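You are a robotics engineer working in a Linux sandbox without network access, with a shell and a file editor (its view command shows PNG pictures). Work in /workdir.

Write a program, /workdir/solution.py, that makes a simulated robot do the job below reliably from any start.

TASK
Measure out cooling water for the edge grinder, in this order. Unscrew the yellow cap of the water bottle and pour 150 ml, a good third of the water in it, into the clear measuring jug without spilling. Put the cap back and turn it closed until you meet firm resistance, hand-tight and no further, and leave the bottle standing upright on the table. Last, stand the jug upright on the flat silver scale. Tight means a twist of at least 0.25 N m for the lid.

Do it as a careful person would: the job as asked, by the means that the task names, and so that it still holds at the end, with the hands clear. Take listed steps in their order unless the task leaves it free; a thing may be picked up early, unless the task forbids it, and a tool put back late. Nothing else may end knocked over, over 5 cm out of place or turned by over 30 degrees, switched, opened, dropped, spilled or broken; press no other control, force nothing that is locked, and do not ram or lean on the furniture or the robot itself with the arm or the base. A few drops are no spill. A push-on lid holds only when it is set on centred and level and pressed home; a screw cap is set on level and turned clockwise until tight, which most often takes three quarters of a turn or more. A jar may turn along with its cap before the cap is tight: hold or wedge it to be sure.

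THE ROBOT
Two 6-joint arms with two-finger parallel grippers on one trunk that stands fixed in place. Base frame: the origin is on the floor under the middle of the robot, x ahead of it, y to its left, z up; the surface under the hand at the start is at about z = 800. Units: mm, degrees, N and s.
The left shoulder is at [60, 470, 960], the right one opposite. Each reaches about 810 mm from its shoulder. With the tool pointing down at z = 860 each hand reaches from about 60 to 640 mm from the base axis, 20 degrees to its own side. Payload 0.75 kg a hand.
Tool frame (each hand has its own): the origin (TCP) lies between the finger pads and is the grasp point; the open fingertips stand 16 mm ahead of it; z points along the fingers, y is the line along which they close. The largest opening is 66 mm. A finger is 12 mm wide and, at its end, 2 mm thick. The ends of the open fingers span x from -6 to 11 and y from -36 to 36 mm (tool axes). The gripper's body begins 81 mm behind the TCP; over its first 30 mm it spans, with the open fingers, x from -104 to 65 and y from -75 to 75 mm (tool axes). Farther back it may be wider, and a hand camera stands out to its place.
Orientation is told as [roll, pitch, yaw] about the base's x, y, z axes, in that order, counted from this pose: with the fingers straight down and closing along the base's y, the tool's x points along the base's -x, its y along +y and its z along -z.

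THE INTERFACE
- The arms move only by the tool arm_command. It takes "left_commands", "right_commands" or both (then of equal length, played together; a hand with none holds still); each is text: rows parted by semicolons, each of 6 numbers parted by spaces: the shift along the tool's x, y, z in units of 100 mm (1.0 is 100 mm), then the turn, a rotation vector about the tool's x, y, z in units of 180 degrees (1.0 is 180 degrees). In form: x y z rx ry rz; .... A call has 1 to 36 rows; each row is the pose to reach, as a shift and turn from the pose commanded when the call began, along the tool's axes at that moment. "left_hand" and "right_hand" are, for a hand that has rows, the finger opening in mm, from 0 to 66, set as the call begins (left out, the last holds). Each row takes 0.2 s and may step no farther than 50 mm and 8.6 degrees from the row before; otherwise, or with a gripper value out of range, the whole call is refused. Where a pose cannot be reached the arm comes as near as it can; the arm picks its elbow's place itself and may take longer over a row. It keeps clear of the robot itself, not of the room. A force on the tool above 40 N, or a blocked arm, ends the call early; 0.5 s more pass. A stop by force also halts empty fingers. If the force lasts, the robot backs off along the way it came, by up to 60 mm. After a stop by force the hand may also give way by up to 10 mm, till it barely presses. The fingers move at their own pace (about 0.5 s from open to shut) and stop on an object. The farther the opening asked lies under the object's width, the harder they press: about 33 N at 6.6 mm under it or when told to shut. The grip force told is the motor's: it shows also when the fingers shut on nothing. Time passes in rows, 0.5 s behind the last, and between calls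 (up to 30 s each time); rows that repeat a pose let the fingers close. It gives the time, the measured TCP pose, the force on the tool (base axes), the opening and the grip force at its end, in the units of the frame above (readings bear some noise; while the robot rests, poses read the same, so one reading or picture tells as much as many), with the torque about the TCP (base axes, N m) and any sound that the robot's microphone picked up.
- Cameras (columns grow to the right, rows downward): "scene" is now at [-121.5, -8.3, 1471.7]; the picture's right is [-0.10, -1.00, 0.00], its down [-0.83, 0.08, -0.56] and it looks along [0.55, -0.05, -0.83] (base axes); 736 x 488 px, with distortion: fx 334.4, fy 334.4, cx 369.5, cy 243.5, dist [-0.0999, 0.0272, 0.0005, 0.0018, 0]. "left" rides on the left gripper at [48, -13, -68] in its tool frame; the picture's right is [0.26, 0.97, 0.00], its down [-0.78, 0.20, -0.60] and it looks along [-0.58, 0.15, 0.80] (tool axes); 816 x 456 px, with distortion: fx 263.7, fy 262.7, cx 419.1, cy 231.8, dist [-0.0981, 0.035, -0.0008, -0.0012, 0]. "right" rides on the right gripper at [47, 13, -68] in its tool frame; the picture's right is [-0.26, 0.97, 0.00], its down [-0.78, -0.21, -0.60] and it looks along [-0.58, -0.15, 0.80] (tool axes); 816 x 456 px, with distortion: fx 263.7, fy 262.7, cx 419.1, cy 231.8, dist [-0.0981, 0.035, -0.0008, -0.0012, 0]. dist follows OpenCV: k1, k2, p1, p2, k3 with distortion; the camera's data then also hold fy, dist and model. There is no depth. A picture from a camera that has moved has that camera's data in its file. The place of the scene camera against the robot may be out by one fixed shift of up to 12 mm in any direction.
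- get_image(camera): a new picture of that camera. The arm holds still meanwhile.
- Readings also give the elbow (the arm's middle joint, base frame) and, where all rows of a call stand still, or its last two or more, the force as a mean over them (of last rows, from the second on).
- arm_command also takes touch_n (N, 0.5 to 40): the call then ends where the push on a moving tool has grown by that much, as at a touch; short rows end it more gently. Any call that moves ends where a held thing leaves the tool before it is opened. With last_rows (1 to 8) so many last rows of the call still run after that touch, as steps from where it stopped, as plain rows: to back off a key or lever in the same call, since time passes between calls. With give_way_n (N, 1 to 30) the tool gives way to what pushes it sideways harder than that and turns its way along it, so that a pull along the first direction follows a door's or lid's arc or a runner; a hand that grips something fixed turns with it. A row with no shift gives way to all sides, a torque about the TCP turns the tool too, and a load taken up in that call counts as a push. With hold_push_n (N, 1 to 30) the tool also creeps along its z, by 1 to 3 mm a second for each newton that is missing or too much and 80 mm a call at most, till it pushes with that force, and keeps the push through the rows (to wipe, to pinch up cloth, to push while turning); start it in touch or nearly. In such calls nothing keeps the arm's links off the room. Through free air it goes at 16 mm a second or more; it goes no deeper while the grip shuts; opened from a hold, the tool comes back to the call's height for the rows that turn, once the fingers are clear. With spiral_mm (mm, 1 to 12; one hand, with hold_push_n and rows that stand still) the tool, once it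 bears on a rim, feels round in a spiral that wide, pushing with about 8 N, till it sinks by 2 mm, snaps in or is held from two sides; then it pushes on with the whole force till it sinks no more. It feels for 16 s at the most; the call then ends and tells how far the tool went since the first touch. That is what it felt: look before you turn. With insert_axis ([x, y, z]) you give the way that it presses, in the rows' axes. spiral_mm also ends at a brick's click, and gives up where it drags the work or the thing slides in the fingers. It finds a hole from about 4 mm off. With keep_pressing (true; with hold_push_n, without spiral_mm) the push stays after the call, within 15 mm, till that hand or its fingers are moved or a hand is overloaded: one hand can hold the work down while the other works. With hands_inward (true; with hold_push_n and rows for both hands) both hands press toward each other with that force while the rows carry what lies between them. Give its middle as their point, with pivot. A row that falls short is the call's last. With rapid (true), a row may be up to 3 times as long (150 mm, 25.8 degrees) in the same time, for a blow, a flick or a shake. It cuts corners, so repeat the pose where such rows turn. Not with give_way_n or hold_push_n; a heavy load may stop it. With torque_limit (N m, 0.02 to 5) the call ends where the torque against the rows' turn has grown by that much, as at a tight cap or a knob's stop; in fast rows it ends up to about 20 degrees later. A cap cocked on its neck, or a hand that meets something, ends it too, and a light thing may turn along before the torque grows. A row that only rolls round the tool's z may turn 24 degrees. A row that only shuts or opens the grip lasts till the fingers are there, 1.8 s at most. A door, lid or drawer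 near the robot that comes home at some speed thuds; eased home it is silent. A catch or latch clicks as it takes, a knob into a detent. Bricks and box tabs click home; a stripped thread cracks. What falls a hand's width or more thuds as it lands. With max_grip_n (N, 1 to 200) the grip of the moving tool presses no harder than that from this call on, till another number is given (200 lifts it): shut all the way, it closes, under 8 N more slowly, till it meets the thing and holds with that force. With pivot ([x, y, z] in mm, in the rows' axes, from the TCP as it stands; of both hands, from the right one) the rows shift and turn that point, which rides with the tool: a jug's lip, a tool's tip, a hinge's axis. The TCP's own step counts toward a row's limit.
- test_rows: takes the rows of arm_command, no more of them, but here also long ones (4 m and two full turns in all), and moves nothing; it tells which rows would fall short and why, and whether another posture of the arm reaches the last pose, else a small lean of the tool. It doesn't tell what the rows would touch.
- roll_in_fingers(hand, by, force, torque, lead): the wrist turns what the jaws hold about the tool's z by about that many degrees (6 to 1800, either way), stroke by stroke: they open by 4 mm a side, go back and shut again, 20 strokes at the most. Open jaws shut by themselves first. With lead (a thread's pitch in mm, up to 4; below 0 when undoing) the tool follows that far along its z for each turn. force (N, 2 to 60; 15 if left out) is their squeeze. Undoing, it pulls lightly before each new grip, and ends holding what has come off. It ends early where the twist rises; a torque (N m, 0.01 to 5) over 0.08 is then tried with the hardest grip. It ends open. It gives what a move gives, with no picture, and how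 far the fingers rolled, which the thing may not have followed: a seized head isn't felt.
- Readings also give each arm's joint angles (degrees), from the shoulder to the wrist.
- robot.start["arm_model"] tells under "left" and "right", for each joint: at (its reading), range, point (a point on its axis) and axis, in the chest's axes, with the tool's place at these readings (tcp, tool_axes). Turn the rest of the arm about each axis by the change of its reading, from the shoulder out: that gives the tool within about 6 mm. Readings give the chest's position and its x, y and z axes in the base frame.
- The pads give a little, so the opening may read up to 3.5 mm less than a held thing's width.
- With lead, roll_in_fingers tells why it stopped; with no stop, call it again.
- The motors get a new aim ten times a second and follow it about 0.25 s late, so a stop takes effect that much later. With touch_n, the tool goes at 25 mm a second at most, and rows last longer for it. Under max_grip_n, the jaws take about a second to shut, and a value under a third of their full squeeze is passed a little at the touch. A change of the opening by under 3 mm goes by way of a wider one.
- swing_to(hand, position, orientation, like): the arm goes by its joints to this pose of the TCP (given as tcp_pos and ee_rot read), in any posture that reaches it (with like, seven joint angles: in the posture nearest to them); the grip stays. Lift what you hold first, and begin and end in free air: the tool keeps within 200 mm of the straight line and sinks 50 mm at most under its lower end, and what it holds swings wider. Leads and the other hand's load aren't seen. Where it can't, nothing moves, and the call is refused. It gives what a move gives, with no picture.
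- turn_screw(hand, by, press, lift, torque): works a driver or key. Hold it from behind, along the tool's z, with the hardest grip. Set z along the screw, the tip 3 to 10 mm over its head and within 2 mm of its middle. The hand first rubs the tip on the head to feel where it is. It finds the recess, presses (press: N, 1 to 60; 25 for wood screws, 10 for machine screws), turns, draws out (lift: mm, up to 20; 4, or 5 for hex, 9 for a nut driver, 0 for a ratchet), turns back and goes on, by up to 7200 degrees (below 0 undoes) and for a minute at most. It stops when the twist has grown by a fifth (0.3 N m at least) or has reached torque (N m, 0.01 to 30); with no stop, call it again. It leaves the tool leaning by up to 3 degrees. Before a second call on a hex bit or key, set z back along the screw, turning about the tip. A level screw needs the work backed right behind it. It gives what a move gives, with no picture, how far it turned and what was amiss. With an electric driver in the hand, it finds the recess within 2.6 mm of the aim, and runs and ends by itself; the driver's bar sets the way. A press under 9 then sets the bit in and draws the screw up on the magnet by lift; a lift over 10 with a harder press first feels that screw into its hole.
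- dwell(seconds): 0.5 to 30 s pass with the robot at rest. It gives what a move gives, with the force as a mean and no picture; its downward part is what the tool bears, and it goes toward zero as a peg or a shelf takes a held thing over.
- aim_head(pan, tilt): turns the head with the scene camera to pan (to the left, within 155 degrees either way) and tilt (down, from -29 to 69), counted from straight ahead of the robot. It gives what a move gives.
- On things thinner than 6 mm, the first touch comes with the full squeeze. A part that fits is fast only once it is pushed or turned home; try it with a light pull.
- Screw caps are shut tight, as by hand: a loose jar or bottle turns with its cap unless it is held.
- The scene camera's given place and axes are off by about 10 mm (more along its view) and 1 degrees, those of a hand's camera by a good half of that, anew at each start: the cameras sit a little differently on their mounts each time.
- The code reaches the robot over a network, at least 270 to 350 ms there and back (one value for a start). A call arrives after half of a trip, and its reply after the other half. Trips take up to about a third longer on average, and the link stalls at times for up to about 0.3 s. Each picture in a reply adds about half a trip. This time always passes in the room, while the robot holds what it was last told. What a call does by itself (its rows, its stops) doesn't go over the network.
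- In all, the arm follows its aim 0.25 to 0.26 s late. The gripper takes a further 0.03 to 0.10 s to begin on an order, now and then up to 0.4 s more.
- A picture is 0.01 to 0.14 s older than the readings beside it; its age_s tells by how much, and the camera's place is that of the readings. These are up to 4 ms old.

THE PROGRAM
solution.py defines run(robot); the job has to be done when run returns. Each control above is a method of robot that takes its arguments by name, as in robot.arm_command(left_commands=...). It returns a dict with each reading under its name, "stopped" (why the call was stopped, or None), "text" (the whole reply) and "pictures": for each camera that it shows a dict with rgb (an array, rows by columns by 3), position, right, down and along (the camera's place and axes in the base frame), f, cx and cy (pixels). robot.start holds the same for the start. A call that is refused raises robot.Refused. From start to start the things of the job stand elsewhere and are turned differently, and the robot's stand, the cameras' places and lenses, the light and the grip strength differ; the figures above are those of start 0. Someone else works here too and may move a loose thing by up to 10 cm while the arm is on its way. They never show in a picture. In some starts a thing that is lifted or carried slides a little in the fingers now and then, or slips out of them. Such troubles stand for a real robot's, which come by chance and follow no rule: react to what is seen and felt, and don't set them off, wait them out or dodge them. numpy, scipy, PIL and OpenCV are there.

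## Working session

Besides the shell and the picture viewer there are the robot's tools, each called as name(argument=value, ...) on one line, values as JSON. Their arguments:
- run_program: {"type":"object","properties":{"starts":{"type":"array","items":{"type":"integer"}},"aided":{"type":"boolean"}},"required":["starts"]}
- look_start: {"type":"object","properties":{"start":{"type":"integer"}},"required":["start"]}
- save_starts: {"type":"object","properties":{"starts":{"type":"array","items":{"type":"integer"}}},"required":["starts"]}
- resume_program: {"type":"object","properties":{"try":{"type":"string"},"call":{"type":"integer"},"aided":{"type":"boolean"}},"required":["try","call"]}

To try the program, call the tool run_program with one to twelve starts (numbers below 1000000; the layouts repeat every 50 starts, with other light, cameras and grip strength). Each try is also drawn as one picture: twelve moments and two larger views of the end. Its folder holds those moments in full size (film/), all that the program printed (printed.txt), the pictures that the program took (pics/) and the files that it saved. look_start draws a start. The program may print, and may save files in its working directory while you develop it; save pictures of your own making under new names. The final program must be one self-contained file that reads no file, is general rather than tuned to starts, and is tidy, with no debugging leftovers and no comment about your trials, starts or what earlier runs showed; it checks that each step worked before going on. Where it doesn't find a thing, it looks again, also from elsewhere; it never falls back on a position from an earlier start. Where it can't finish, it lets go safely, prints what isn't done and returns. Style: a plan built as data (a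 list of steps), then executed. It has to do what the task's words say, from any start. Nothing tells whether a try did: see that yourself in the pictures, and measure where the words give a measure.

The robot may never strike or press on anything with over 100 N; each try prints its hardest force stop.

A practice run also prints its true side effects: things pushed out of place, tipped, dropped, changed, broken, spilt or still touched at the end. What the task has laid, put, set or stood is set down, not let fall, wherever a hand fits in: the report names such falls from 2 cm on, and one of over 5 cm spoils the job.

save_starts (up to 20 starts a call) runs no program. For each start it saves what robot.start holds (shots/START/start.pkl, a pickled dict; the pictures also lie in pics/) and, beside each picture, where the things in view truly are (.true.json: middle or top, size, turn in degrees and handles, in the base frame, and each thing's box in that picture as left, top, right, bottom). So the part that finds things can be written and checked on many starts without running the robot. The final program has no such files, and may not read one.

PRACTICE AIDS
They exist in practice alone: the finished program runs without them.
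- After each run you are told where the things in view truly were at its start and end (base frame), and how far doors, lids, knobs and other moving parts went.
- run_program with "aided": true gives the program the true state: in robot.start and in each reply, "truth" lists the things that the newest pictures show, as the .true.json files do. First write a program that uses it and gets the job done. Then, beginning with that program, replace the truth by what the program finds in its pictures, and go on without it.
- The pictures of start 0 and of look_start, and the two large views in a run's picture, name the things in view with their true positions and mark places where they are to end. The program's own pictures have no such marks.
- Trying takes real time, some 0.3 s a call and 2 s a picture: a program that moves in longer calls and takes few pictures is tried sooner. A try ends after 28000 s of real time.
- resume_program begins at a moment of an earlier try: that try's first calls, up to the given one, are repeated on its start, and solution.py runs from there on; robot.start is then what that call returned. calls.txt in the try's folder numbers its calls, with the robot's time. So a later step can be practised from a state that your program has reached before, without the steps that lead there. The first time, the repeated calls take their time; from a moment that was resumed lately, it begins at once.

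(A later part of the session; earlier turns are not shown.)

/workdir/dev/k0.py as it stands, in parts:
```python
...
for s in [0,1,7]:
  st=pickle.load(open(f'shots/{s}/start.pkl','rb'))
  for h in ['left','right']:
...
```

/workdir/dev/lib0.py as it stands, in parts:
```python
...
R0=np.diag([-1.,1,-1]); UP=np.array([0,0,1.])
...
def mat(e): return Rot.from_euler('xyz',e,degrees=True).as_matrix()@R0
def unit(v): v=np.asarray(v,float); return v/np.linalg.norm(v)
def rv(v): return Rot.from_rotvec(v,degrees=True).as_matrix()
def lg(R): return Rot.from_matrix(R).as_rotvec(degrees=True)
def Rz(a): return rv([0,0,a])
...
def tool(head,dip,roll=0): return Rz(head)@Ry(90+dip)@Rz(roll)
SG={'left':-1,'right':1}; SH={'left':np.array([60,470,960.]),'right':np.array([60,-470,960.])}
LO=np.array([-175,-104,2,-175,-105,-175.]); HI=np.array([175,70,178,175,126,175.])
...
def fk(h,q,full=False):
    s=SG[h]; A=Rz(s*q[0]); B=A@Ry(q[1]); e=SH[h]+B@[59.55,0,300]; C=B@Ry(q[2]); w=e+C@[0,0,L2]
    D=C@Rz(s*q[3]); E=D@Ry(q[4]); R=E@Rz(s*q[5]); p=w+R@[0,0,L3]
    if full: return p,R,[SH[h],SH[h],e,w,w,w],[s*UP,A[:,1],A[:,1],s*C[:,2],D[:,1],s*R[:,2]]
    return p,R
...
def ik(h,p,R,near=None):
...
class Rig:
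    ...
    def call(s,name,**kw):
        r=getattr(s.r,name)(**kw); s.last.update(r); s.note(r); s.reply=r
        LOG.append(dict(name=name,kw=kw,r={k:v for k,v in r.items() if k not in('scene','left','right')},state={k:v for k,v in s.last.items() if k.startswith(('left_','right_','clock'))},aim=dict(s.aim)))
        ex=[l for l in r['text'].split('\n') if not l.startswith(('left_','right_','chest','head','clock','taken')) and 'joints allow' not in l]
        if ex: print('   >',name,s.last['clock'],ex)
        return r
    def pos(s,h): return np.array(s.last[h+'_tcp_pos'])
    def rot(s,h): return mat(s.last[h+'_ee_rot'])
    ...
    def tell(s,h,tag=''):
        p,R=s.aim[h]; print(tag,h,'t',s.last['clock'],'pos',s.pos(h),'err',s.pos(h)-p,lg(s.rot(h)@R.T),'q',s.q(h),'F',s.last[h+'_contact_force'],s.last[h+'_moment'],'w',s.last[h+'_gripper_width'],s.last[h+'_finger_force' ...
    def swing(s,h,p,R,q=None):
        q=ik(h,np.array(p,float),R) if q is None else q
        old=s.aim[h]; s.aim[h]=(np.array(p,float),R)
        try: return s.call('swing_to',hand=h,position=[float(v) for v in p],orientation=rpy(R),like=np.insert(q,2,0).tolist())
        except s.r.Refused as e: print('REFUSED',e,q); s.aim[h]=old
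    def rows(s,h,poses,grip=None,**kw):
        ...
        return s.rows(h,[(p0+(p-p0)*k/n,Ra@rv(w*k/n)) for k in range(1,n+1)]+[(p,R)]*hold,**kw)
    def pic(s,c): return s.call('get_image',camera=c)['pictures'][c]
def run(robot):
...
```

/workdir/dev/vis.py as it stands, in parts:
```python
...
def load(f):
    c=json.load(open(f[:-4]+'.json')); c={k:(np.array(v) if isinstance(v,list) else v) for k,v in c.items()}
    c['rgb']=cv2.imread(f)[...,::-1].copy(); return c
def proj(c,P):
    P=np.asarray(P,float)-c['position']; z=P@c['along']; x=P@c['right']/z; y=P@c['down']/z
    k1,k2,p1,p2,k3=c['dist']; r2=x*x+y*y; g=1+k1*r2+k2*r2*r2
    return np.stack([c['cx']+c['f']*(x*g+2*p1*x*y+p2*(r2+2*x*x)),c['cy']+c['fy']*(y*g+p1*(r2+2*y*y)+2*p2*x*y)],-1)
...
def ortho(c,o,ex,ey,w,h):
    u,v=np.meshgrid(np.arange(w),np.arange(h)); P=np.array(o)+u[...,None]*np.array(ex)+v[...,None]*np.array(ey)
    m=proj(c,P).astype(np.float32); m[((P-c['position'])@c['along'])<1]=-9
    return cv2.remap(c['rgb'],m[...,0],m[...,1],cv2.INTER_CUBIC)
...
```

View /workdir/dev/m.png

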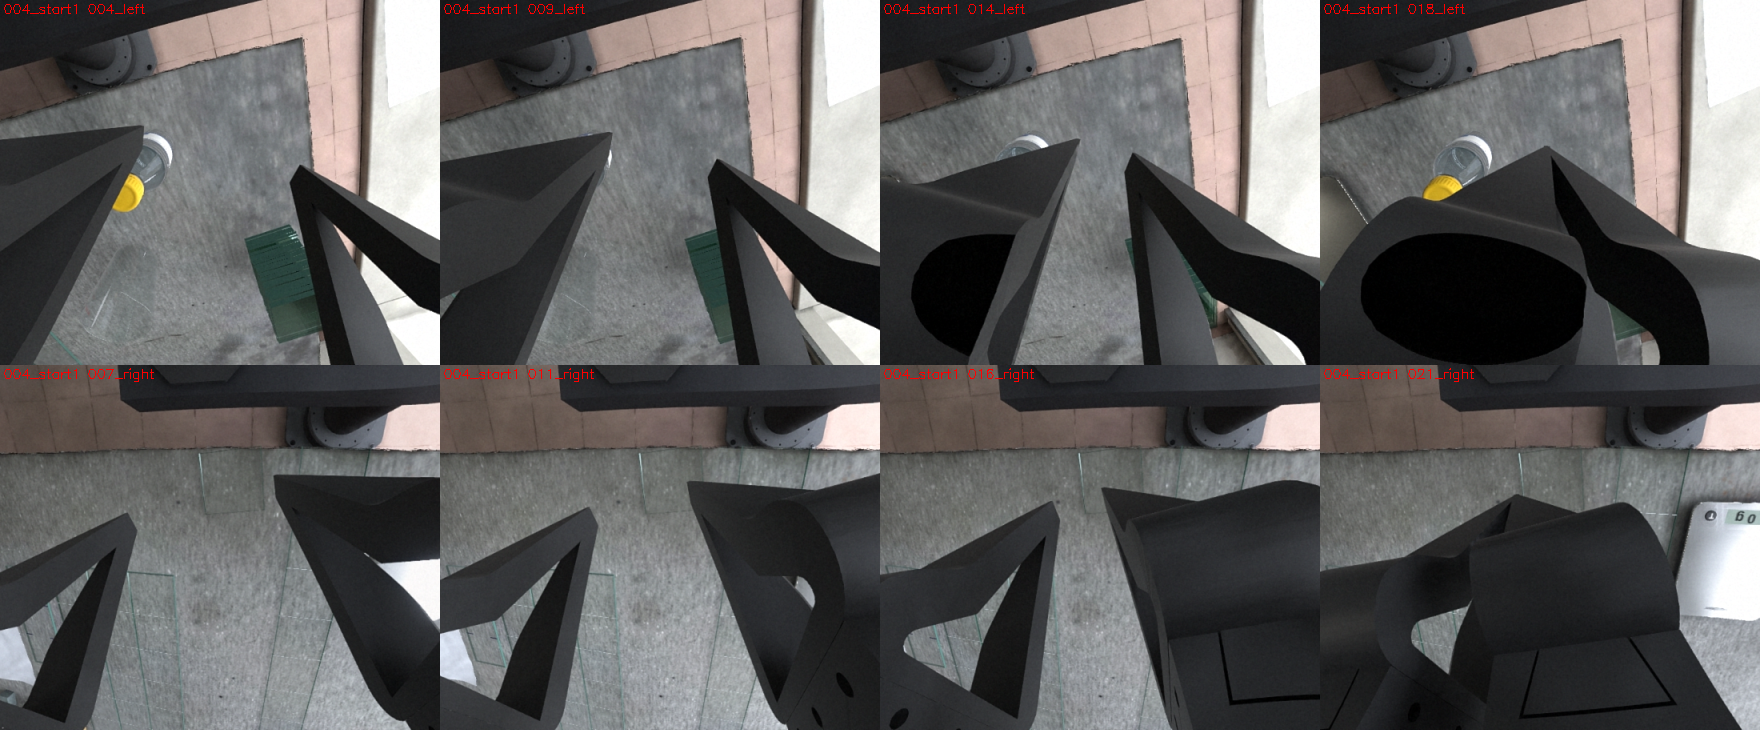

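```bash
cd /workdir; cat > dev/t3.py <<'E'
import sys,glob; sys.path.insert(0,'dev')
from lib0 import *; from vis import *
from scipy.optimize import least_squares
from scipy.ndimage import map_coordinates as mc
from scipy.sparse import lil_matrix
np.set_printoptions(precision=2)
def toolcam(c,st,h):
    c=dict(c); R=mat(st[h+'_ee_rot']); p=np.array(st[h+'_tcp_pos'])
    c['position']=R.T@(c['position']-p)
    for k in('right','down','along'): c[k]=R.T@c[k]
    return c
def nominal(c,h):
    s=SG[h]; return dict(c,position=np.array([47.7,12.5*s,-67.5]),right=np.array([-.256*s,.9667,0]),down=np.array([-.7757,-.2054*s,-.5968]),along=np.array([-.5769,-.1528*s,.8024]))
V=[]
for s in range(20):
    st=pickle.load(open(f'shots/{s}/start.pkl','rb'))
    for h in SG: V.append(((s,h),nominal(st['pictures'][h],h),66))
L=[e for e in pickle.load(open('runs/004_start1/log.pkl','rb')) if e['name']=='get_image']
for e in L:
    h=e['kw']['camera']; c=e['r']['pictures'][h]; print(h,toolcam(c,e['state'],h)['position'])
    if e['state'][h+'_gripper_width']>5: V.append(((1,h),nominal(c,h),round(e['state'][h+'_gripper_width'])))
def moved(c,x):
    c=dict(c); c['position']=c['position']+x[:3]; R=rv(x[3:6])
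    for k in('right','down','along'): c[k]=R@c[k]
    return c
def outline(m,w):
    xa,xb,zt,xc,xd,yd,ya,zb,yb,yc=m; P=[];T=[]; w=w/2
    for s in(-1,1):
        A=[xa,(w+ya)*s,zt];B=[xb,(w+yb)*s,zb];Cc=[xc,(w+yc)*s,-30];A2=[xa,(w+ya+1)*s,zt];D=[xd,(w+yd)*s,-10]
        for a,b,n in[(D,A2,12),(A,B,8),(B,Cc,24)]:
            a=np.array(a);b=np.array(b);t=np.linspace(.12,.88,n)[:,None]; P.append(a+(b-a)*t); T.append(np.tile(unit(b-a)*s,(n,1)))
    return np.vstack(P),np.vstack(T)
def pn(c,m,w):
    P,T=outline(m,w); u=proj(c,P); t=proj(c,P+T*.1)-u; t/=np.linalg.norm(t,axis=1,keepdims=True); return u,np.stack([-t[:,1],t[:,0]],1)
m=np.array([9,-2,20,-11,17,8,0,20,0,0.]); X={}; G=[cv2.GaussianBlur(np.minimum(c['rgb'].mean(2),130).astype(np.float32),(0,0),1) for k,c,w in V]
S=lambda g,u:mc(g,[u[...,1],u[...,0]],order=1,mode='nearest')
for (k,c,w),g in zip(V[:40],G):
    best=[]
    for dx in range(-8,9,2):
      for dy in range(-10,11,2):
        for dz in (-9,-6,-3,0,3,6,9):
            x=np.array([dx,dy,dz,0,0,0.]); u,n=pn(moved(c,x),m,w); best.append((np.clip(S(g,u+5*n)-S(g,u-5*n),-30,30).mean(),tuple(x)))
    X[k]=np.array(max(best)[1])
K=list(X)
for it,rng in enumerate([10,8,6,3,3]):
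    obs=[]
    for (k,c,w),g in zip(V,G):
        u,n=pn(moved(c,X[k]),m,w); o=np.arange(-rng,rng+.01,.2); pr=u[:,None]+o[None,:,None]*n[:,None]
        gr=S(g,pr+.7*n[:,None])-S(g,pr-.7*n[:,None]); obs.append((u+o[gr.argmax(1)][:,None]*n,n))
    M=len(m); sp=lil_matrix((88*len(V)+6*len(K),M+6*len(K))); sp[:,:M]=1
    for i,(k,c,w) in enumerate(V): j=K.index(k); sp[i*88:(i+1)*88,M+6*j:M+6+6*j]=1
    for i in range(6*len(K)): sp[88*len(V)+i,M+i]=1
    def res(z,raw=False):
        P={w:outline(z[:M],w)[0] for w in(66,44,22)}; x=z[M:].reshape(-1,6)
        e=np.array([((proj(moved(c,x[K.index(k)]),P[w])-o[0])*o[1]).sum(1)/.3 for (k,c,w),o in zip(V,obs)])
        if raw: return e*.3
        return np.r_[(np.sign(e)*np.sqrt(np.log1p(e*e))).ravel(),(x/[4,4,4,.4,.4,.4]).ravel()]
    z=least_squares(res,np.r_[m,np.concatenate([X[k] for k in K])],jac_sparsity=sp,max_nfev=60,x_scale='jac'); m=z.x[:M]
    for i,k in enumerate(K): X[k]=z.x[M+6*i:M+6+6*i]
    print(m,z.cost)
for h in SG: A=np.array([X[s,h] for s in range(20)]); print(h,A.mean(0),A.std(0))
e=res(z.x,True); print(np.median(abs(e),1)); print(np.median(e[0:40:2],0)); print(np.median(e[1:40:2],0))
pickle.dump(X,open('dev/X.pkl','wb'))
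E
time python3 dev/t3.py
```

```text
left [ 48.45 -13.41 -66.83]
right [ 47.55  11.45 -67.63]
left [ 48.3  -13.57 -66.69]
right [ 47.78  11.48 -67.78]
left [ 48.22 -13.5  -66.33]
right [ 47.79  11.4  -67.65]
left [ 48.05 -13.38 -66.4 ]
right [ 47.84  11.5  -67.84]
[  9.86  -0.04  17.28 -15.91  15.56  12.34   0.14  16.8   -0.06   4.15] 1329.0800520285695
[  9.86  -0.01  17.4  -16.49  15.26  13.51   0.21  16.9   -0.02   4.53] 1028.2862263244765
[  9.86  -0.03  17.35 -16.48  15.19  13.64   0.22  16.87  -0.01   4.53] 978.2388829534332
[  9.85  -0.05  17.34 -16.49  15.21  13.51   0.22  16.87  -0.01   4.52] 905.6942794212532
[  9.85  -0.04  17.34 -16.51  15.19  13.61   0.21  16.87  -0.02   4.53] 913.4361236020313
left [-0.8  -1.26  0.76 -0.2   0.11 -0.32] [4.48 2.57 6.33 0.44 0.31 0.37]
right [ 0.85 -0.16 -0.7   0.06 -0.11  0.05] [5.22 3.67 3.93 0.39 0.28 0.32]
[0.13 0.13 0.2  0.19 0.19 0.13 0.2  0.17 0.18 0.05 0.1  0.02 0.17 0.19 0.19 0.18 0.1  0.03 0.19 0.18 0.18 0.05 0.18 0.04 0.05 0.14 0.17 0.03 0.16 0.59 0.18 0.16 0.03 0.15 0.19 0.1  0.19 0.17 0.3
 0.02 0.2  0.2  0.18 0.02 0.19 0.19]
[ 0.02  0.    0.08  0.01  0.    0.01 -0.01  0.   -0.01 -0.01 -0.08 -0.01  0.11  0.   -0.01 -0.   -0.01  0.02 -0.   -0.18 -0.01 -0.08  0.1  -0.01 -0.01  0.    0.   -0.   -0.    0.01  0.01 -0.   -0.02
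 -0.01  0.01  0.02  0.02 -0.03 -0.    0.    0.08  0.01  0.   -0.04  0.18  0.01  0.16  0.08  0.08  0.17  0.    0.    0.   -0.03  0.01  0.1  -0.01 -0.18 -0.08 -0.02 -0.01 -0.   -0.08 -0.01  0.01 -0.
  0.02  0.   -0.   -0.    0.05  0.07  0.04  0.01  0.07  0.16  0.    0.04  0.01  0.1  -0.02  0.01  0.15  0.01  0.02  0.02 -0.01  0.03]
[-0.11 -0.12 -0.02 -0.03 -0.02 -0.01  0.   -0.01 -0.    0.01  0.03  0.02  0.01 -0.01  0.01  0.01  0.08  0.01  0.01  0.01 -0.01  0.   -0.01  0.    0.01 -0.02  0.01 -0.   -0.   -0.1  -0.01  0.    0.
  0.01 -0.    0.   -0.01  0.   -0.02  0.01  0.    0.   -0.01 -0.01  0.04  0.01 -0.   -0.04  0.01 -0.03 -0.    0.   -0.01 -0.01 -0.   -0.01 -0.04  0.01  0.01  0.02  0.01 -0.    0.    0.    0.01  0.
  0.01  0.01  0.01  0.    0.    0.01  0.02 -0.01 -0.   -0.01 -0.01  0.   -0.   -0.01  0.01 -0.01  0.01  0.    0.02 -0.   -0.03 -0.02]
real	0m20.391s
user	0m19.920s
sys	0m0.275s
```

```bash
cd /workdir
cat > dev/x3.py <<'E'
def main(g):
    rng=np.random.default_rng(int(g.pos('left')[0]*10))
    g.swing('right',[330,-400,1160],tool(15,80)); g.swing('left',[330,400,1160],tool(-15,80))
    for h in SG:
        q=g.q(h)
        for k in range(22):
            while True:
                hd=SG[h]*rng.uniform(0,25); r=rng.uniform(330,740); p=SH[h]+Rz(hd)@[r,0,0]; p[2]=rng.uniform(1100,1200) if h=='left' else rng.uniform(950,1100)
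                R=tool(hd+rng.uniform(-15,15),rng.uniform(50,90) if k<11 else rng.uniform(-15,0),rng.uniform(-40,40)); t=ik(h,p,R)
                if t is not None and abs(t[4])>25 and (t>LO+8).all() and (t<HI-8).all() and t[2]>35: break
            for j in range(3):
                if j: t=t+rng.choice([-1,1],6)*[1,3,2,1.5,1.5,1.5]
                n=int(max(3,abs(t-q).max()/2.5)); g.rows(h,[fk(h,q+(t-q)*i/n) for i in range(1,n+1)]); q=t
        g.swing(h,[330,-SG[h]*400,1160],tool(15*SG[h],80))
E
cat dev/lib0.py dev/x3.py > solution.py
```

```text
(no output)
```

run_program(starts=[3,11,17])

```text
start 3: the program ran to its end; ended at 354 s after 138 calls; force stops 0; side effects: none; picture: runs/005_start3/film.png
truly, at the start (base frame, mm): water bottle middle [347.0, 116.0, 906.0], turned 135.0 degrees; measuring jug middle [514.0, 53.0, 872.0], turned -61.0 degrees; bench scale pan top [408.0, -190.0, 818.0], turned -90.0 degrees; lid middle [347.0, 116.0, 1010.0], turned 135.0 degrees; bench scale tare button middle [304.0, -245.0, 819.0], slid to -0.0 (shut 0.0, open 2.0); bench scale middle [390.0, -190.0, 809.0], turned -90.0 degrees; top square of the stack middle [625.0, 316.0, 973.0], turned -89.0 degrees; stacked glass square middle [627.0, 315.0, 968.0], turned -90.0 degrees; stacked glass square middle [624.0, 317.0, 963.0], turned -90.0 degrees; stacked glass square middle [624.0, 316.0, 958.0], turned -90.0 degrees; stacked glass square middle [624.0, 314.0, 953.0], turned -89.0 degrees; stacked glass square middle [624.0, 315.0, 948.0], turned -89.0 degrees; stacked glass square middle [624.0, 316.0, 943.0], turned -89.0 degrees; stacked glass square middle [622.0, 315.0, 938.0], turned -89.0 degrees; stacked glass square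 middle [623.0, 316.0, 933.0], turned -89.0 degrees; tenth square from the top of the stack middle [623.0, 316.0, 928.0], turned -89.0 degrees
truly, at the end (base frame, mm): water bottle middle [347.0, 116.0, 906.0], turned 135.0 degrees; measuring jug middle [514.0, 53.0, 872.0], turned -61.0 degrees; bench scale pan top [408.0, -190.0, 818.0], turned -90.0 degrees; lid middle [347.0, 116.0, 1010.0], turned 135.0 degrees; second square of the single glass strip middle [361.0, -349.0, 802.0], turned -91.0 degrees; top square of the stack middle [625.0, 316.0, 973.0], turned -89.0 degrees; stacked glass square middle [627.0, 315.0, 968.0], turned -90.0 degrees; stacked glass square middle [624.0, 317.0, 963.0], turned -90.0 degrees; first square of the single glass strip middle [252.0, -347.0, 802.0], turned -91.0 degrees; stacked glass square middle [624.0, 316.0, 958.0], turned -90.0 degrees; stacked glass square middle [624.0, 314.0, 953.0], turned -89.0 degrees; bench scale tare button middle [304.0, -245.0, 819.0], slid to -0.0 (shut 0.0, open 2.0); stacked glass square middle [624.0, 315.0, 948.0], turned -89.0 degrees; stacked glass square middle [624.0, 316.0, 943.0], turned -89.0 degrees; stacked glass square middle [622.0, 315.0, 938.0], turned -89.0 degrees; single glass square middle [258.0, -517.0, 802.0], turned -83.0 degrees
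truly, parts that move: bench scale tare button slides from 0 (shut) to 2 (open) mm: -0 at the start, -0 to -0 on the way, -0 at the end

start 11: the program ran to its end; ended at 322 s after 137 calls; force stops 0; side effects: none; picture: runs/005_start11/film.png
truly, at the start (base frame, mm): water bottle middle [322.0, 18.0, 906.0], turned -142.0 degrees; measuring jug middle [562.0, 17.0, 872.0], turned -21.0 degrees; bench scale pan top [408.0, -190.0, 818.0], turned -90.0 degrees; lid middle [322.0, 18.0, 1010.0], turned -142.0 degrees; bench scale tare button middle [304.0, -245.0, 819.0], slid to -0.0 (shut 0.0, open 2.0); bench scale middle [390.0, -190.0, 809.0], turned -90.0 degrees; first square of the single glass strip middle [252.0, -347.0, 802.0], turned -91.0 degrees; second square of the single glass strip middle [361.0, -349.0, 802.0], turned -91.0 degrees
truly, at the end (base frame, mm): water bottle middle [322.0, 18.0, 906.0], turned -142.0 degrees; measuring jug middle [562.0, 17.0, 872.0], turned -21.0 degrees; bench scale pan top [408.0, -190.0, 818.0], turned -90.0 degrees; second square of the single glass strip middle [361.0, -349.0, 802.0], turned -91.0 degrees; top square of the stack middle [625.0, 315.0, 973.0], turned -89.0 degrees; stacked glass square middle [627.0, 315.0, 968.0], turned -90.0 degrees; first square of the single glass strip middle [252.0, -347.0, 802.0], turned -91.0 degrees; stacked glass square middle [624.0, 317.0, 963.0], turned -90.0 degrees; stacked glass square middle [624.0, 316.0, 958.0], turned -90.0 degrees; stacked glass square middle [624.0, 314.0, 953.0], turned -89.0 degrees; bench scale tare button middle [304.0, -245.0, 819.0], slid to -0.0 (shut 0.0, open 2.0); stacked glass square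 middle [624.0, 315.0, 948.0], turned -89.0 degrees; stacked glass square middle [624.0, 315.0, 943.0], turned -89.0 degrees; stacked glass square middle [622.0, 315.0, 938.0], turned -89.0 degrees; single glass square middle [258.0, -517.0, 802.0], turned -83.0 degrees; stacked glass square middle [623.0, 315.0, 933.0], turned -89.0 degrees
truly, parts that move: bench scale tare button slides from 0 (shut) to 2 (open) mm: -0 at the start, -0 to -0 on the way, -0 at the end

start 17: the program ran to its end; ended at 326 s after 138 calls; force stops 0; side effects: none; picture: runs/005_start17/film.png
truly, at the start (base frame, mm): water bottle middle [358.0, 74.0, 906.0], turned -104.0 degrees; measuring jug middle [535.0, 52.0, 872.0], turned -4.0 degrees; bench scale pan top [408.0, -140.0, 818.0], turned -90.0 degrees; lid middle [358.0, 74.0, 1010.0], turned -104.0 degrees; bench scale tare button middle [304.0, -195.0, 819.0], slid to -0.0 (shut 0.0, open 2.0); bench scale middle [390.0, -140.0, 809.0], turned -90.0 degrees; first square of the single glass strip middle [252.0, -297.0, 802.0], turned -91.0 degrees; second square of the single glass strip middle [361.0, -299.0, 802.0], turned -91.0 degrees; third square of the single glass strip middle [470.0, -301.0, 802.0], turned -91.0 degrees
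truly, at the end (base frame, mm): water bottle middle [358.0, 74.0, 906.0], turned -104.0 degrees; measuring jug middle [535.0, 52.0, 872.0], turned -4.0 degrees; bench scale pan top [408.0, -140.0, 818.0], turned -90.0 degrees; top square of the stack middle [625.0, 366.0, 973.0], turned -89.0 degrees; stacked glass square middle [627.0, 365.0, 968.0], turned -90.0 degrees; stacked glass square middle [624.0, 367.0, 963.0], turned -90.0 degrees; stacked glass square middle [624.0, 366.0, 958.0], turned -90.0 degrees; stacked glass square middle [624.0, 364.0, 953.0], turned -89.0 degrees; single glass square middle [258.0, -467.0, 802.0], turned -83.0 degrees; lid middle [358.0, 74.0, 1010.0], turned -104.0 degrees; second square of the single glass strip middle [361.0, -299.0, 802.0], turned -91.0 degrees; stacked glass square middle [624.0, 365.0, 948.0], turned -89.0 degrees; stacked glass square middle [624.0, 366.0, 943.0], turned -89.0 degrees; stacked glass square middle [622.0, 365.0, 938.0], turned -89.0 degrees; first square of the single glass strip middle [252.0, -297.0, 802.0], turned -91.0 degrees; stacked glass square middle [623.0, 366.0, 933.0], turned -89.0 degrees
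truly, parts that move: bench scale tare button slides from 0 (shut) to 2 (open) mm: -0 at the start, -0 to -0 on the way, -0 at the end
```

```bash
cd /workdir; cat > dev/t4.py <<'E'
import sys; sys.path.insert(0,'dev')
from lib0 import *
np.set_printoptions(precision=2)
D=[]
for n,s in enumerate((3,11,17)):
  L=pickle.load(open(f'runs/005_start{s}/log.pkl','rb'))
  for h in SG:
    prev=None;k=0
    for e in L:
      if e['name']=='arm_command' and h+'_commands' in e['kw']:
        r=e['r']; q=np.delete(r[h+'_joint angles'],2); qc=ik(h,*e['aim'][h],near=q)
        if prev is not None and abs(qc-prev).max()<3.1:
            p,R,P,A=fk(h,q,True); ax=A[1]
            lev=lambda a,b,ax=ax:np.cross(a-b,-UP)@ax/1000
            D.append((n*2+(h=='right'),q-qc,np.sign(qc-prev),lev(P[2],P[0]),lev(P[3],P[2]),lev(p,P[3]),lev(p,P[3],A[4]),lev(p,P[3],A[3]),fk(h,q)[0]-r[h+'_tcp_pos'],lg(fk(h,q)[1]@mat(r[h+'_ee_rot']).T)))
        prev=qc
G=np.array([d[0] for d in D]); d=np.array([x[1] for x in D]); S=np.array([x[2] for x in D]); Lv=np.array([x[3:8] for x in D])
for g in range(6): print('fk-read',np.array([x[8] for x in D])[G==g].mean(0),np.array([x[8] for x in D])[G==g].std(0),np.array([x[9] for x in D])[G==g].mean(0))
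for j,cols in enumerate([[],[0,1,2],[1,2],[4],[3],[]]):
    for sg in(1,-1):
        m=S[:,j]==sg; A=np.c_[np.ones(m.sum()),Lv[m][:,cols]]; c=np.linalg.lstsq(A,d[m,j],rcond=None)[0]; e=d[m,j]-A@c
        print(j,sg,c,'mean',d[m,j].mean().round(2),'res',e.std().round(3),np.array([e[G[m]==g].mean() for g in range(6)]),np.array([e[G[m]==g].std() for g in range(6)]))
E
python3 dev/t4.py
```

```text
fk-read [-0.09  0.01  0.06] [0.19 0.31 0.45] [ 0.04  0.03 -0.02]
fk-read [-0.04 -0.05  0.05] [0.19 0.27 0.31] [-0.03  0.03  0.01]
fk-read [-0.08 -0.01  0.02] [0.17 0.25 0.33] [ 0.04  0.02 -0.03]
fk-read [-0.06 -0.03 -0.07] [0.14 0.29 0.31] [-0.05  0.04  0.03]
fk-read [-0.04  0.05 -0.01] [0.15 0.31 0.38] [ 0.03  0.03 -0.  ]
fk-read [-0.04 -0.04 -0.07] [0.19 0.29 0.37] [-0.03  0.04  0.02]
0 1 [-0.12] mean -0.12 res 0.122 [ 0.01 -0.06  0.03 -0.02  0.01  0.03] [0.1  0.13 0.15 0.13 0.09 0.09]
0 -1 [0.15] mean 0.15 res 0.123 [-0.02  0.01 -0.03  0.01  0.05 -0.03] [0.08 0.09 0.13 0.11 0.13 0.14]
1 1 [-0.5   1.7   1.53  0.23] mean 0.11 res 0.149 [ 0.04  0.03 -0.07 -0.03 -0.04  0.07] [0.12 0.14 0.13 0.18 0.15 0.09]
1 -1 [0.25 5.03 4.84 1.15] mean 2.13 res 0.175 [-0.1   0.02  0.09 -0.06  0.07 -0.04] [0.14 0.15 0.15 0.15 0.2  0.18]
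2 1 [-0.03 -0.3  -0.26] mean -0.15 res 0.246 [-0.08 -0.1   0.    0.15 -0.01 -0.02] [0.21 0.15 0.21 0.32 0.24 0.2 ]
2 -1 [0.54 0.62 0.8 ] mean 0.8 res 0.253 [ 0.06 -0.02 -0.09 -0.05  0.04  0.05] [0.19 0.15 0.25 0.39 0.27 0.21]
3 1 [-0.15  3.01] mean -0.13 res 0.245 [ 0.05  0.01 -0.04 -0.05  0.1  -0.07] [0.21 0.3  0.12 0.22 0.26 0.25]
3 -1 [0.15 3.74] mean 0.17 res 0.265 [ 0.07 -0.01 -0.    0.   -0.03 -0.04] [0.23 0.19 0.37 0.27 0.26 0.16]
4 1 [-0.09  0.64] mean -0.02 res 0.242 [ 0.02  0.04 -0.09 -0.   -0.   -0.01] [0.2  0.16 0.23 0.33 0.25 0.23]
4 -1 [0.32 1.28] mean 0.49 res 0.216 [-0.03  0.09  0.02 -0.02 -0.04 -0.03] [0.22 0.18 0.23 0.2  0.2  0.23]
5 1 [-0.26] mean -0.26 res 0.232 [-0.04  0.06 -0.03 -0.03 -0.03  0.06] [0.25 0.16 0.29 0.24 0.19 0.21]
5 -1 [0.14] mean 0.14 res 0.29 [-0.07 -0.04  0.06  0.   -0.05  0.08] [0.23 0.3  0.34 0.25 0.32 0.23]
```

```bash
cd /workdir
cat > dev/truecam.py <<'E'
import sys; sys.path.insert(0,'dev')
from lib0 import *; from vis import *
from scipy.optimize import least_squares
import itertools
def moved(c,x):
    c=dict(c); c['position']=c['position']+x[:3]; R=rv(x[3:6])
    for k in('right','down','along'): c[k]=R@c[k]
    return c
def truecam(c,things):
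    H,W=c['rgb'].shape[:2]; O=[]
    for t in things:
        if 'box' in t and len(t.get('size',[]))==3 and t.get('tilt',0)<=1:
            P=np.array(list(itertools.product([-.5,.5],repeat=3)))*t['size']@Rz(t['yaw']).T+t['centre']
            b=np.array(t['box'],float)+.0; ok=(b>1)&(b<[W-2,H-2,W-2,H-2])
            if ((P-c['position'])@c['along']).min()>30: O.append((P,b,ok,t['name']))
    def res(x):
        cc=moved(c,x); r=[]
        for P,b,ok,n in O: u=proj(cc,P); r+=list((np.r_[u.min(0),u.max(0)]-b)[ok])
        return np.r_[r,x/[20,20,20,6,6,6]]
    z=least_squares(res,np.zeros(6),loss='soft_l1'); z=least_squares(res,z.x,loss='cauchy'); return z.x,np.median(abs(z.fun[:-6])),len(O)
if __name__=='__main__':
  X=pickle.load(open('dev/X.pkl','rb'))
  for s in range(20):
    out=[]
    for h in('scene','left','right'):
        c=load(f'shots/{s}/pics/000_{h}.png'); x,e,n=truecam(c,json.load(open(f'shots/{s}/pics/000_{h}.true.json'))['things'])
        if h!='scene':
            m=X[s,h]; dR=rv(x[3:])@rv(R0@m[3:]).T; cam=np.array([47.7,12.5*SG[h],-67.5]); x=np.r_[x[:3]+R0@cam-dR@R0@(cam+m[:3]),lg(dR)]
        out.append('%s %.1f'%(x,e))
    print(s,' | '.join(out))
E
python3 dev/truecam.py
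```

```text
0 [-31.6  36.7  16.3  -1.5  -0.3  -1.8] 0.8 | [-6.  -3.8  8.4 -3.4 -0.6 -0.7] 0.3 | [-109.1   -3.5  -31.    -9.   -17.     1.7] 10.5
1 [ -6.3 -13.9  29.8   0.7   1.2  -0.1] 0.9 | [-33.2 -57.1  56.8   9.   -2.6   5.1] 2.4 | [ -2.  -23.6   0.3   0.    0.5  -1.6] 0.3
2 [-12.8 -25.8   1.9   0.7  -0.2   0.2] 0.4 | [ 8.4 -4.1  7.  -0.6  0.4 -4.1] 0.3 | [  3.6 -53.    3.5   6.5  -0.4   9.5] 1.5
3 [-44.9  52.4  99.1  -4.8   2.2  -2.5] 0.8 | [ 13.4 -21.5  -1.    3.6  -3.5   1.5] 0.5 | [  6.2 -22.6  40.   -2.    4.8  -1.8] 14.1
4 [ 3.1 -9.2 -0.7  0.3 -0.1  0.3] 0.5 | [ 4.6  3.2 10.8 -1.5  2.9 -1.1] 0.3 | [-34.  -16.   12.8   2.9  -1.1   9.1] 8.0
5 [-9.9 -6.1 -7.4  0.9 -1.2  0.3] 2.2 | [11.6  2.4 11.   0.2  3.9  4.5] 0.5 | [ 52.  -11.9  39.6   6.2  11.1   0.8] 1.2
6 [-14.8   2.2  -0.2   0.5  -0.1   0.1] 2.6 | [ 0.7 -5.2 11.8 -2.4  1.6 -0.5] 0.4 | [32.9  3.1 17.3 -0.4  3.8  1.8] 4.5
7 [-7.9 -4.   7.  -0.   0.3 -0.6] 0.9 | [-59.9 -36.9  44.4   1.4  -1.2   1.9] 2.2 | [  3.  -39.3  51.9   7.8   0.8   2.5] 2.7
8 [ -1.6  -0.4 -12.6  -0.1  -0.6   0.2] 0.4 | [ 0.8 -1.7 11.7 -1.4  2.5  2. ] 0.9 | [ 6.   3.7 -8.5 -0.1  0.7 -0.6] 0.6
9 [-8.1  3.  -8.6  0.7  0.4 -0.4] 0.9 | [ 7.4 12.5  1.8 -0.2  1.  -2. ] 0.4 | [-48.3 -76.7 -30.   12.6  -8.8   1.3] 2.3
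10 [-24.6  -9.4   1.8   0.3  -1.7  -0.6] 0.8 | [  7.6 -10.7  10.2  -0.5   0.2  -3.2] 0.7 | [2.6 0.8 4.3 3.7 1.1 0.1] 0.9
11 [ 2.8  2.2  5.4 -0.4 -1.4  0.2] 1.9 | [-24.9  -8.9  58.2   4.4  -4.9   3.2] 4.3 | [ 15.3 -63.9  21.6   7.8   3.5   4.6] 2.0
12 [ -1.6 -14.5  -8.9   0.6   0.3   0.2] 0.8 | [ 1.3 -7.5  9.9 -3.9  2.8  6.5] 0.7 | [  4.8 -48.5   3.5   3.1   2.8  -0.2] 1.3
13 [-22.7 -29.7   2.7   1.9  -1.8   0.3] 2.1 | [-25.1 -15.1  36.5   1.5  -3.4   3.8] 3.3 | [-35.3 -27.3  -4.3   2.2  -0.9   1.7] 0.7
14 [ 0.6 -7.5 16.  -0.3  0.4 -0.9] 0.8 | [ 7.5  2.1  2.8 -2.7  1.2 -2.3] 0.4 | [ -5.6 -82.2 -51.   15.4  -3.9   4.2] 0.3
15 [-29.  -44.4  -9.6   1.1  -1.5   2.3] 0.5 | [ 3.4 -6.6  6.   1.4  0.2  0.6] 0.4 | [  5.4   5.  -18.1  -1.9  -0.2   4.7] 0.1
16 [  6.7  -3.8 -29.5  -1.   -1.2  -0.6] 0.6 | [-10.2  -2.7   4.2   1.   -3.5   1.2] 2.7 | [-46.9 -67.1 -18.1  11.2  -6.5   4. ] 4.3
17 [-4.   3.2 -6.3 -0.7  1.4  1. ] 0.8 | [ 47.3 -27.9 140.1   4.5  10.4   5.6] 12.6 | [50.1 -2.7 60.4  2.1 13.1 -0.9] 1.9
18 [23.3 -5.7  0.1  0.4  1.9  0.4] 0.6 | [ 1.  -7.2 12.5 -0.7  5.1 -3.1] 0.4 | [ 51.2  -1.4 -14.3   1.8   7.7  -1.7] 0.6
19 [ -6.4 -27.4  -1.7   0.2   0.    1.3] 0.4 | [12.2 -3.   3.4  2.4 -1.2 -3.2] 0.4 | [ -2.5   2.2 -24.   -1.   -0.9   6. ] 0.1
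```

```bash
cd /workdir; cat > dev/x4.py <<'E'
def main(g):
    rng=np.random.default_rng(int(g.pos('left')[0]*10))
    g.swing('right',[300,-480,1160],tool(0,90)); g.swing('left',[300,480,1160],tool(0,90))
    g.call('aim_head',pan=3,tilt=47)
    for k in range(3): g.pic('scene')
    for h in SG:
        q=g.q(h); g.pic(h)
        for k in range(12):
            while True:
                hd=SG[h]*rng.uniform(30,65); r=rng.uniform(300,560); p=SH[h]+Rz(hd)@[r,0,0]; p[2]=rng.uniform(1090,1180)
                R=Rz(hd)@rv([rng.uniform(-20,20),0,0])@tool(0,rng.uniform(50,105),rng.uniform(-50,50) if k<7 else rng.uniform(-160,160)); t=ik(h,p,R)
                if t is not None and abs(t[4])>25 and (t>LO+8).all() and (t<HI-8).all() and t[2]>35 and (R@[-.58,0,.8])[2]<-.5: break
            for j in range(2 if k%3==0 else 1):
                if j: t=t-np.sign(t-q)*[2,4,3,5,5,5]
                n=int(max(3,abs(t-q).max()/3)); g.rows(h,[fk(h,q+(t-q)*i/n) for i in range(1,n+1)]); q=t; g.pic(h)
        g.swing(h,[300,-SG[h]*480,1160],tool(0,90))
E
cat dev/lib0.py dev/x4.py > solution.py
```

```text
(no output)
```

run_program(starts=[12,19,4], aided=true)

```text
start 12: the program ran to its end; ended at 181 s after 80 calls; force stops 0; side effects: none; picture: runs/006_start12/film.png
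truly, at the start (base frame, mm): water bottle middle [400.0, 242.0, 906.0], turned 9.0 degrees; measuring jug middle [430.0, 91.0, 872.0], turned 176.0 degrees; bench scale pan top [408.0, -90.0, 818.0], turned -90.0 degrees; lid middle [400.0, 242.0, 1010.0], turned 9.0 degrees; single glass square middle [258.0, -417.0, 802.0], turned -83.0 degrees; first square of the single glass strip middle [252.0, -247.0, 802.0], turned -91.0 degrees; second square of the single glass strip middle [361.0, -249.0, 802.0], turned -91.0 degrees; first square of the left glass strip middle [506.0, -588.0, 802.0], turned -90.0 degrees; top square of the stack middle [625.0, 416.0, 973.0], turned -89.0 degrees; stacked glass square middle [627.0, 415.0, 968.0], turned -90.0 degrees; stacked glass square middle [624.0, 417.0, 963.0], turned -90.0 degrees
truly, at the end (base frame, mm): water bottle middle [400.0, 242.0, 906.0], turned 9.0 degrees; measuring jug middle [430.0, 91.0, 872.0], turned 176.0 degrees; bench scale pan top [408.0, -90.0, 818.0], turned -90.0 degrees; lid middle [400.0, 242.0, 1010.0], turned 9.0 degrees; single glass square middle [258.0, -417.0, 802.0], turned -83.0 degrees; top square of the stack middle [625.0, 416.0, 973.0], turned -89.0 degrees; stacked glass square middle [624.0, 417.0, 963.0], turned -90.0 degrees; stacked glass square middle [627.0, 415.0, 968.0], turned -90.0 degrees; stacked glass square middle [624.0, 416.0, 958.0], turned -90.0 degrees; stacked glass square middle [624.0, 414.0, 953.0], turned -89.0 degrees; stacked glass square middle [624.0, 415.0, 948.0], turned -89.0 degrees; stacked glass square middle [624.0, 416.0, 943.0], turned -89.0 degrees; stacked glass square middle [622.0, 415.0, 938.0], turned -89.0 degrees; stacked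 glass square middle [623.0, 416.0, 933.0], turned -89.0 degrees; tenth square from the top of the stack middle [623.0, 416.0, 928.0], turned -89.0 degrees; stacked glass square middle [622.0, 415.0, 923.0], turned -89.0 degrees
truly, parts that move: bench scale tare button slides from 0 (shut) to 2 (open) mm: -0 at the start, -0 to -0 on the way, -0 at the end

start 19: the program ran to its end; ended at 180 s after 81 calls; force stops 0; side effects: none; picture: runs/006_start19/film.png
truly, at the start (base frame, mm): water bottle middle [398.0, 252.0, 906.0], turned -144.0 degrees; measuring jug middle [528.0, 149.0, 872.0], turned 82.0 degrees; bench scale pan top [408.0, -90.0, 818.0], turned -90.0 degrees; lid middle [398.0, 252.0, 1010.0], turned -144.0 degrees; single glass square middle [258.0, -417.0, 802.0], turned -83.0 degrees; top square of the stack middle [625.0, 416.0, 973.0], turned -89.0 degrees; stacked glass square middle [627.0, 415.0, 968.0], turned -90.0 degrees; stacked glass square middle [624.0, 417.0, 963.0], turned -90.0 degrees; stacked glass square middle [624.0, 416.0, 958.0], turned -90.0 degrees; stacked glass square middle [624.0, 414.0, 953.0], turned -89.0 degrees; stacked glass square middle [624.0, 415.0, 948.0], turned -89.0 degrees; stacked glass square middle [624.0, 416.0, 943.0], turned -89.0 degrees; stacked glass square middle [622.0, 415.0, 938.0], turned -89.0 degrees; stacked glass square middle [623.0, 416.0, 933.0], turned -89.0 degrees; tenth square from the top of the stack middle [623.0, 416.0, 928.0], turned -89.0 degrees; stacked glass square middle [622.0, 415.0, 923.0], turned -89.0 degrees
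truly, at the end (base frame, mm): water bottle middle [398.0, 252.0, 906.0], turned -144.0 degrees; measuring jug middle [528.0, 149.0, 872.0], turned 82.0 degrees; bench scale pan top [408.0, -90.0, 818.0], turned -90.0 degrees; lid middle [398.0, 252.0, 1010.0], turned -144.0 degrees; single glass square middle [258.0, -417.0, 802.0], turned -83.0 degrees; top square of the stack middle [625.0, 416.0, 973.0], turned -89.0 degrees; stacked glass square middle [624.0, 417.0, 963.0], turned -90.0 degrees; stacked glass square middle [627.0, 415.0, 968.0], turned -90.0 degrees; stacked glass square middle [624.0, 416.0, 958.0], turned -90.0 degrees; stacked glass square middle [624.0, 414.0, 953.0], turned -89.0 degrees; stacked glass square middle [624.0, 415.0, 948.0], turned -89.0 degrees; stacked glass square middle [624.0, 416.0, 943.0], turned -89.0 degrees; stacked glass square middle [622.0, 415.0, 938.0], turned -89.0 degrees; stacked glass square middle [623.0, 416.0, 933.0], turned -89.0 degrees; tenth square from the top of the stack middle [623.0, 416.0, 928.0], turned -89.0 degrees; stacked glass square middle [622.0, 415.0, 923.0], turned -89.0 degrees
truly, parts that move: bench scale tare button slides from 0 (shut) to 2 (open) mm: -0 at the start, -0 to -0 on the way, -0 at the end

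start 4: the program ran to its end; ended at 155 s after 77 calls; force stops 0; side effects: none; picture: runs/006_start4/film.png
truly, at the start (base frame, mm): water bottle middle [435.0, 17.0, 906.0], turned 15.0 degrees; measuring jug middle [567.0, 116.0, 872.0], turned 84.0 degrees; bench scale pan top [408.0, -140.0, 818.0], turned -90.0 degrees; lid middle [435.0, 17.0, 1010.0], turned 15.0 degrees; bench scale tare button middle [304.0, -195.0, 819.0], slid to -0.0 (shut 0.0, open 2.0); bench scale middle [390.0, -140.0, 809.0], turned -90.0 degrees; first square of the single glass strip middle [252.0, -297.0, 802.0], turned -91.0 degrees; second square of the single glass strip middle [361.0, -299.0, 802.0], turned -91.0 degrees; top square of the stack middle [625.0, 365.0, 973.0], turned -89.0 degrees; stacked glass square middle [627.0, 365.0, 968.0], turned -90.0 degrees; stacked glass square middle [624.0, 367.0, 963.0], turned -90.0 degrees; stacked glass square middle [624.0, 366.0, 958.0], turned -90.0 degrees; stacked glass square middle [624.0, 364.0, 953.0], turned -89.0 degrees; stacked glass square middle [624.0, 365.0, 948.0], turned -89.0 degrees; stacked glass square middle [624.0, 365.0, 943.0], turned -89.0 degrees; stacked glass square middle [622.0, 365.0, 938.0], turned -89.0 degrees
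truly, at the end (base frame, mm): water bottle middle [435.0, 17.0, 906.0], turned 15.0 degrees; measuring jug middle [567.0, 116.0, 872.0], turned 84.0 degrees; bench scale pan top [408.0, -140.0, 818.0], turned -90.0 degrees; single glass square middle [258.0, -467.0, 802.0], turned -83.0 degrees; top square of the stack middle [625.0, 365.0, 973.0], turned -89.0 degrees; stacked glass square middle [624.0, 367.0, 963.0], turned -90.0 degrees; stacked glass square middle [627.0, 365.0, 968.0], turned -90.0 degrees; stacked glass square middle [624.0, 366.0, 958.0], turned -90.0 degrees; second square of the single glass strip middle [361.0, -299.0, 802.0], turned -91.0 degrees; stacked glass square middle [624.0, 364.0, 953.0], turned -89.0 degrees; first square of the single glass strip middle [252.0, -297.0, 802.0], turned -91.0 degrees; stacked glass square middle [624.0, 365.0, 948.0], turned -89.0 degrees; stacked glass square middle [624.0, 365.0, 943.0], turned -89.0 degrees; stacked glass square middle [622.0, 365.0, 938.0], turned -89.0 degrees; stacked glass square middle [623.0, 365.0, 933.0], turned -89.0 degrees; tenth square from the top of the stack middle [624.0, 365.0, 928.0], turned -89.0 degrees
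truly, parts that move: bench scale tare button slides from 0 (shut) to 2 (open) mm: -0 at the start, -0 to -0 on the way, -0 at the end
```

```bash
cd /workdir; cat > dev/t5.py <<'E'
import sys; sys.path.insert(0,'dev')
from lib0 import *; from vis import *
L=[e for e in pickle.load(open('runs/006_start19/log.pkl','rb')) if e['name']=='get_image']
print(L[5]['r']['truth'][0])
ims=[]
for i in [0,3,4,6,7,8,12,20,21,23,24,27]:
    e=L[i]; c=e['r']['pictures'][e['kw']['camera']]
    im=ortho(c,[850,400,800],[0,-1.6,0],[-1.6,0,0],440,420); cv2.putText(im,e['kw']['camera'],(3,12),0,.5,(255,0,0)); ims.append(im)
cv2.imwrite('dev/m.png',np.vstack([np.hstack(ims[i:i+4]) for i in (0,4,8)])[...,::-1])
E
python3 dev/t5.py
```

```text
{'name': 'water bottle', 'centre': [398.0, 252.0, 906.0], 'size': [64.0, 64.0, 213.0], 'yaw': -144.0, 'tilt': 0, 'foot_top_z': [800.0, 1013.0]}
```

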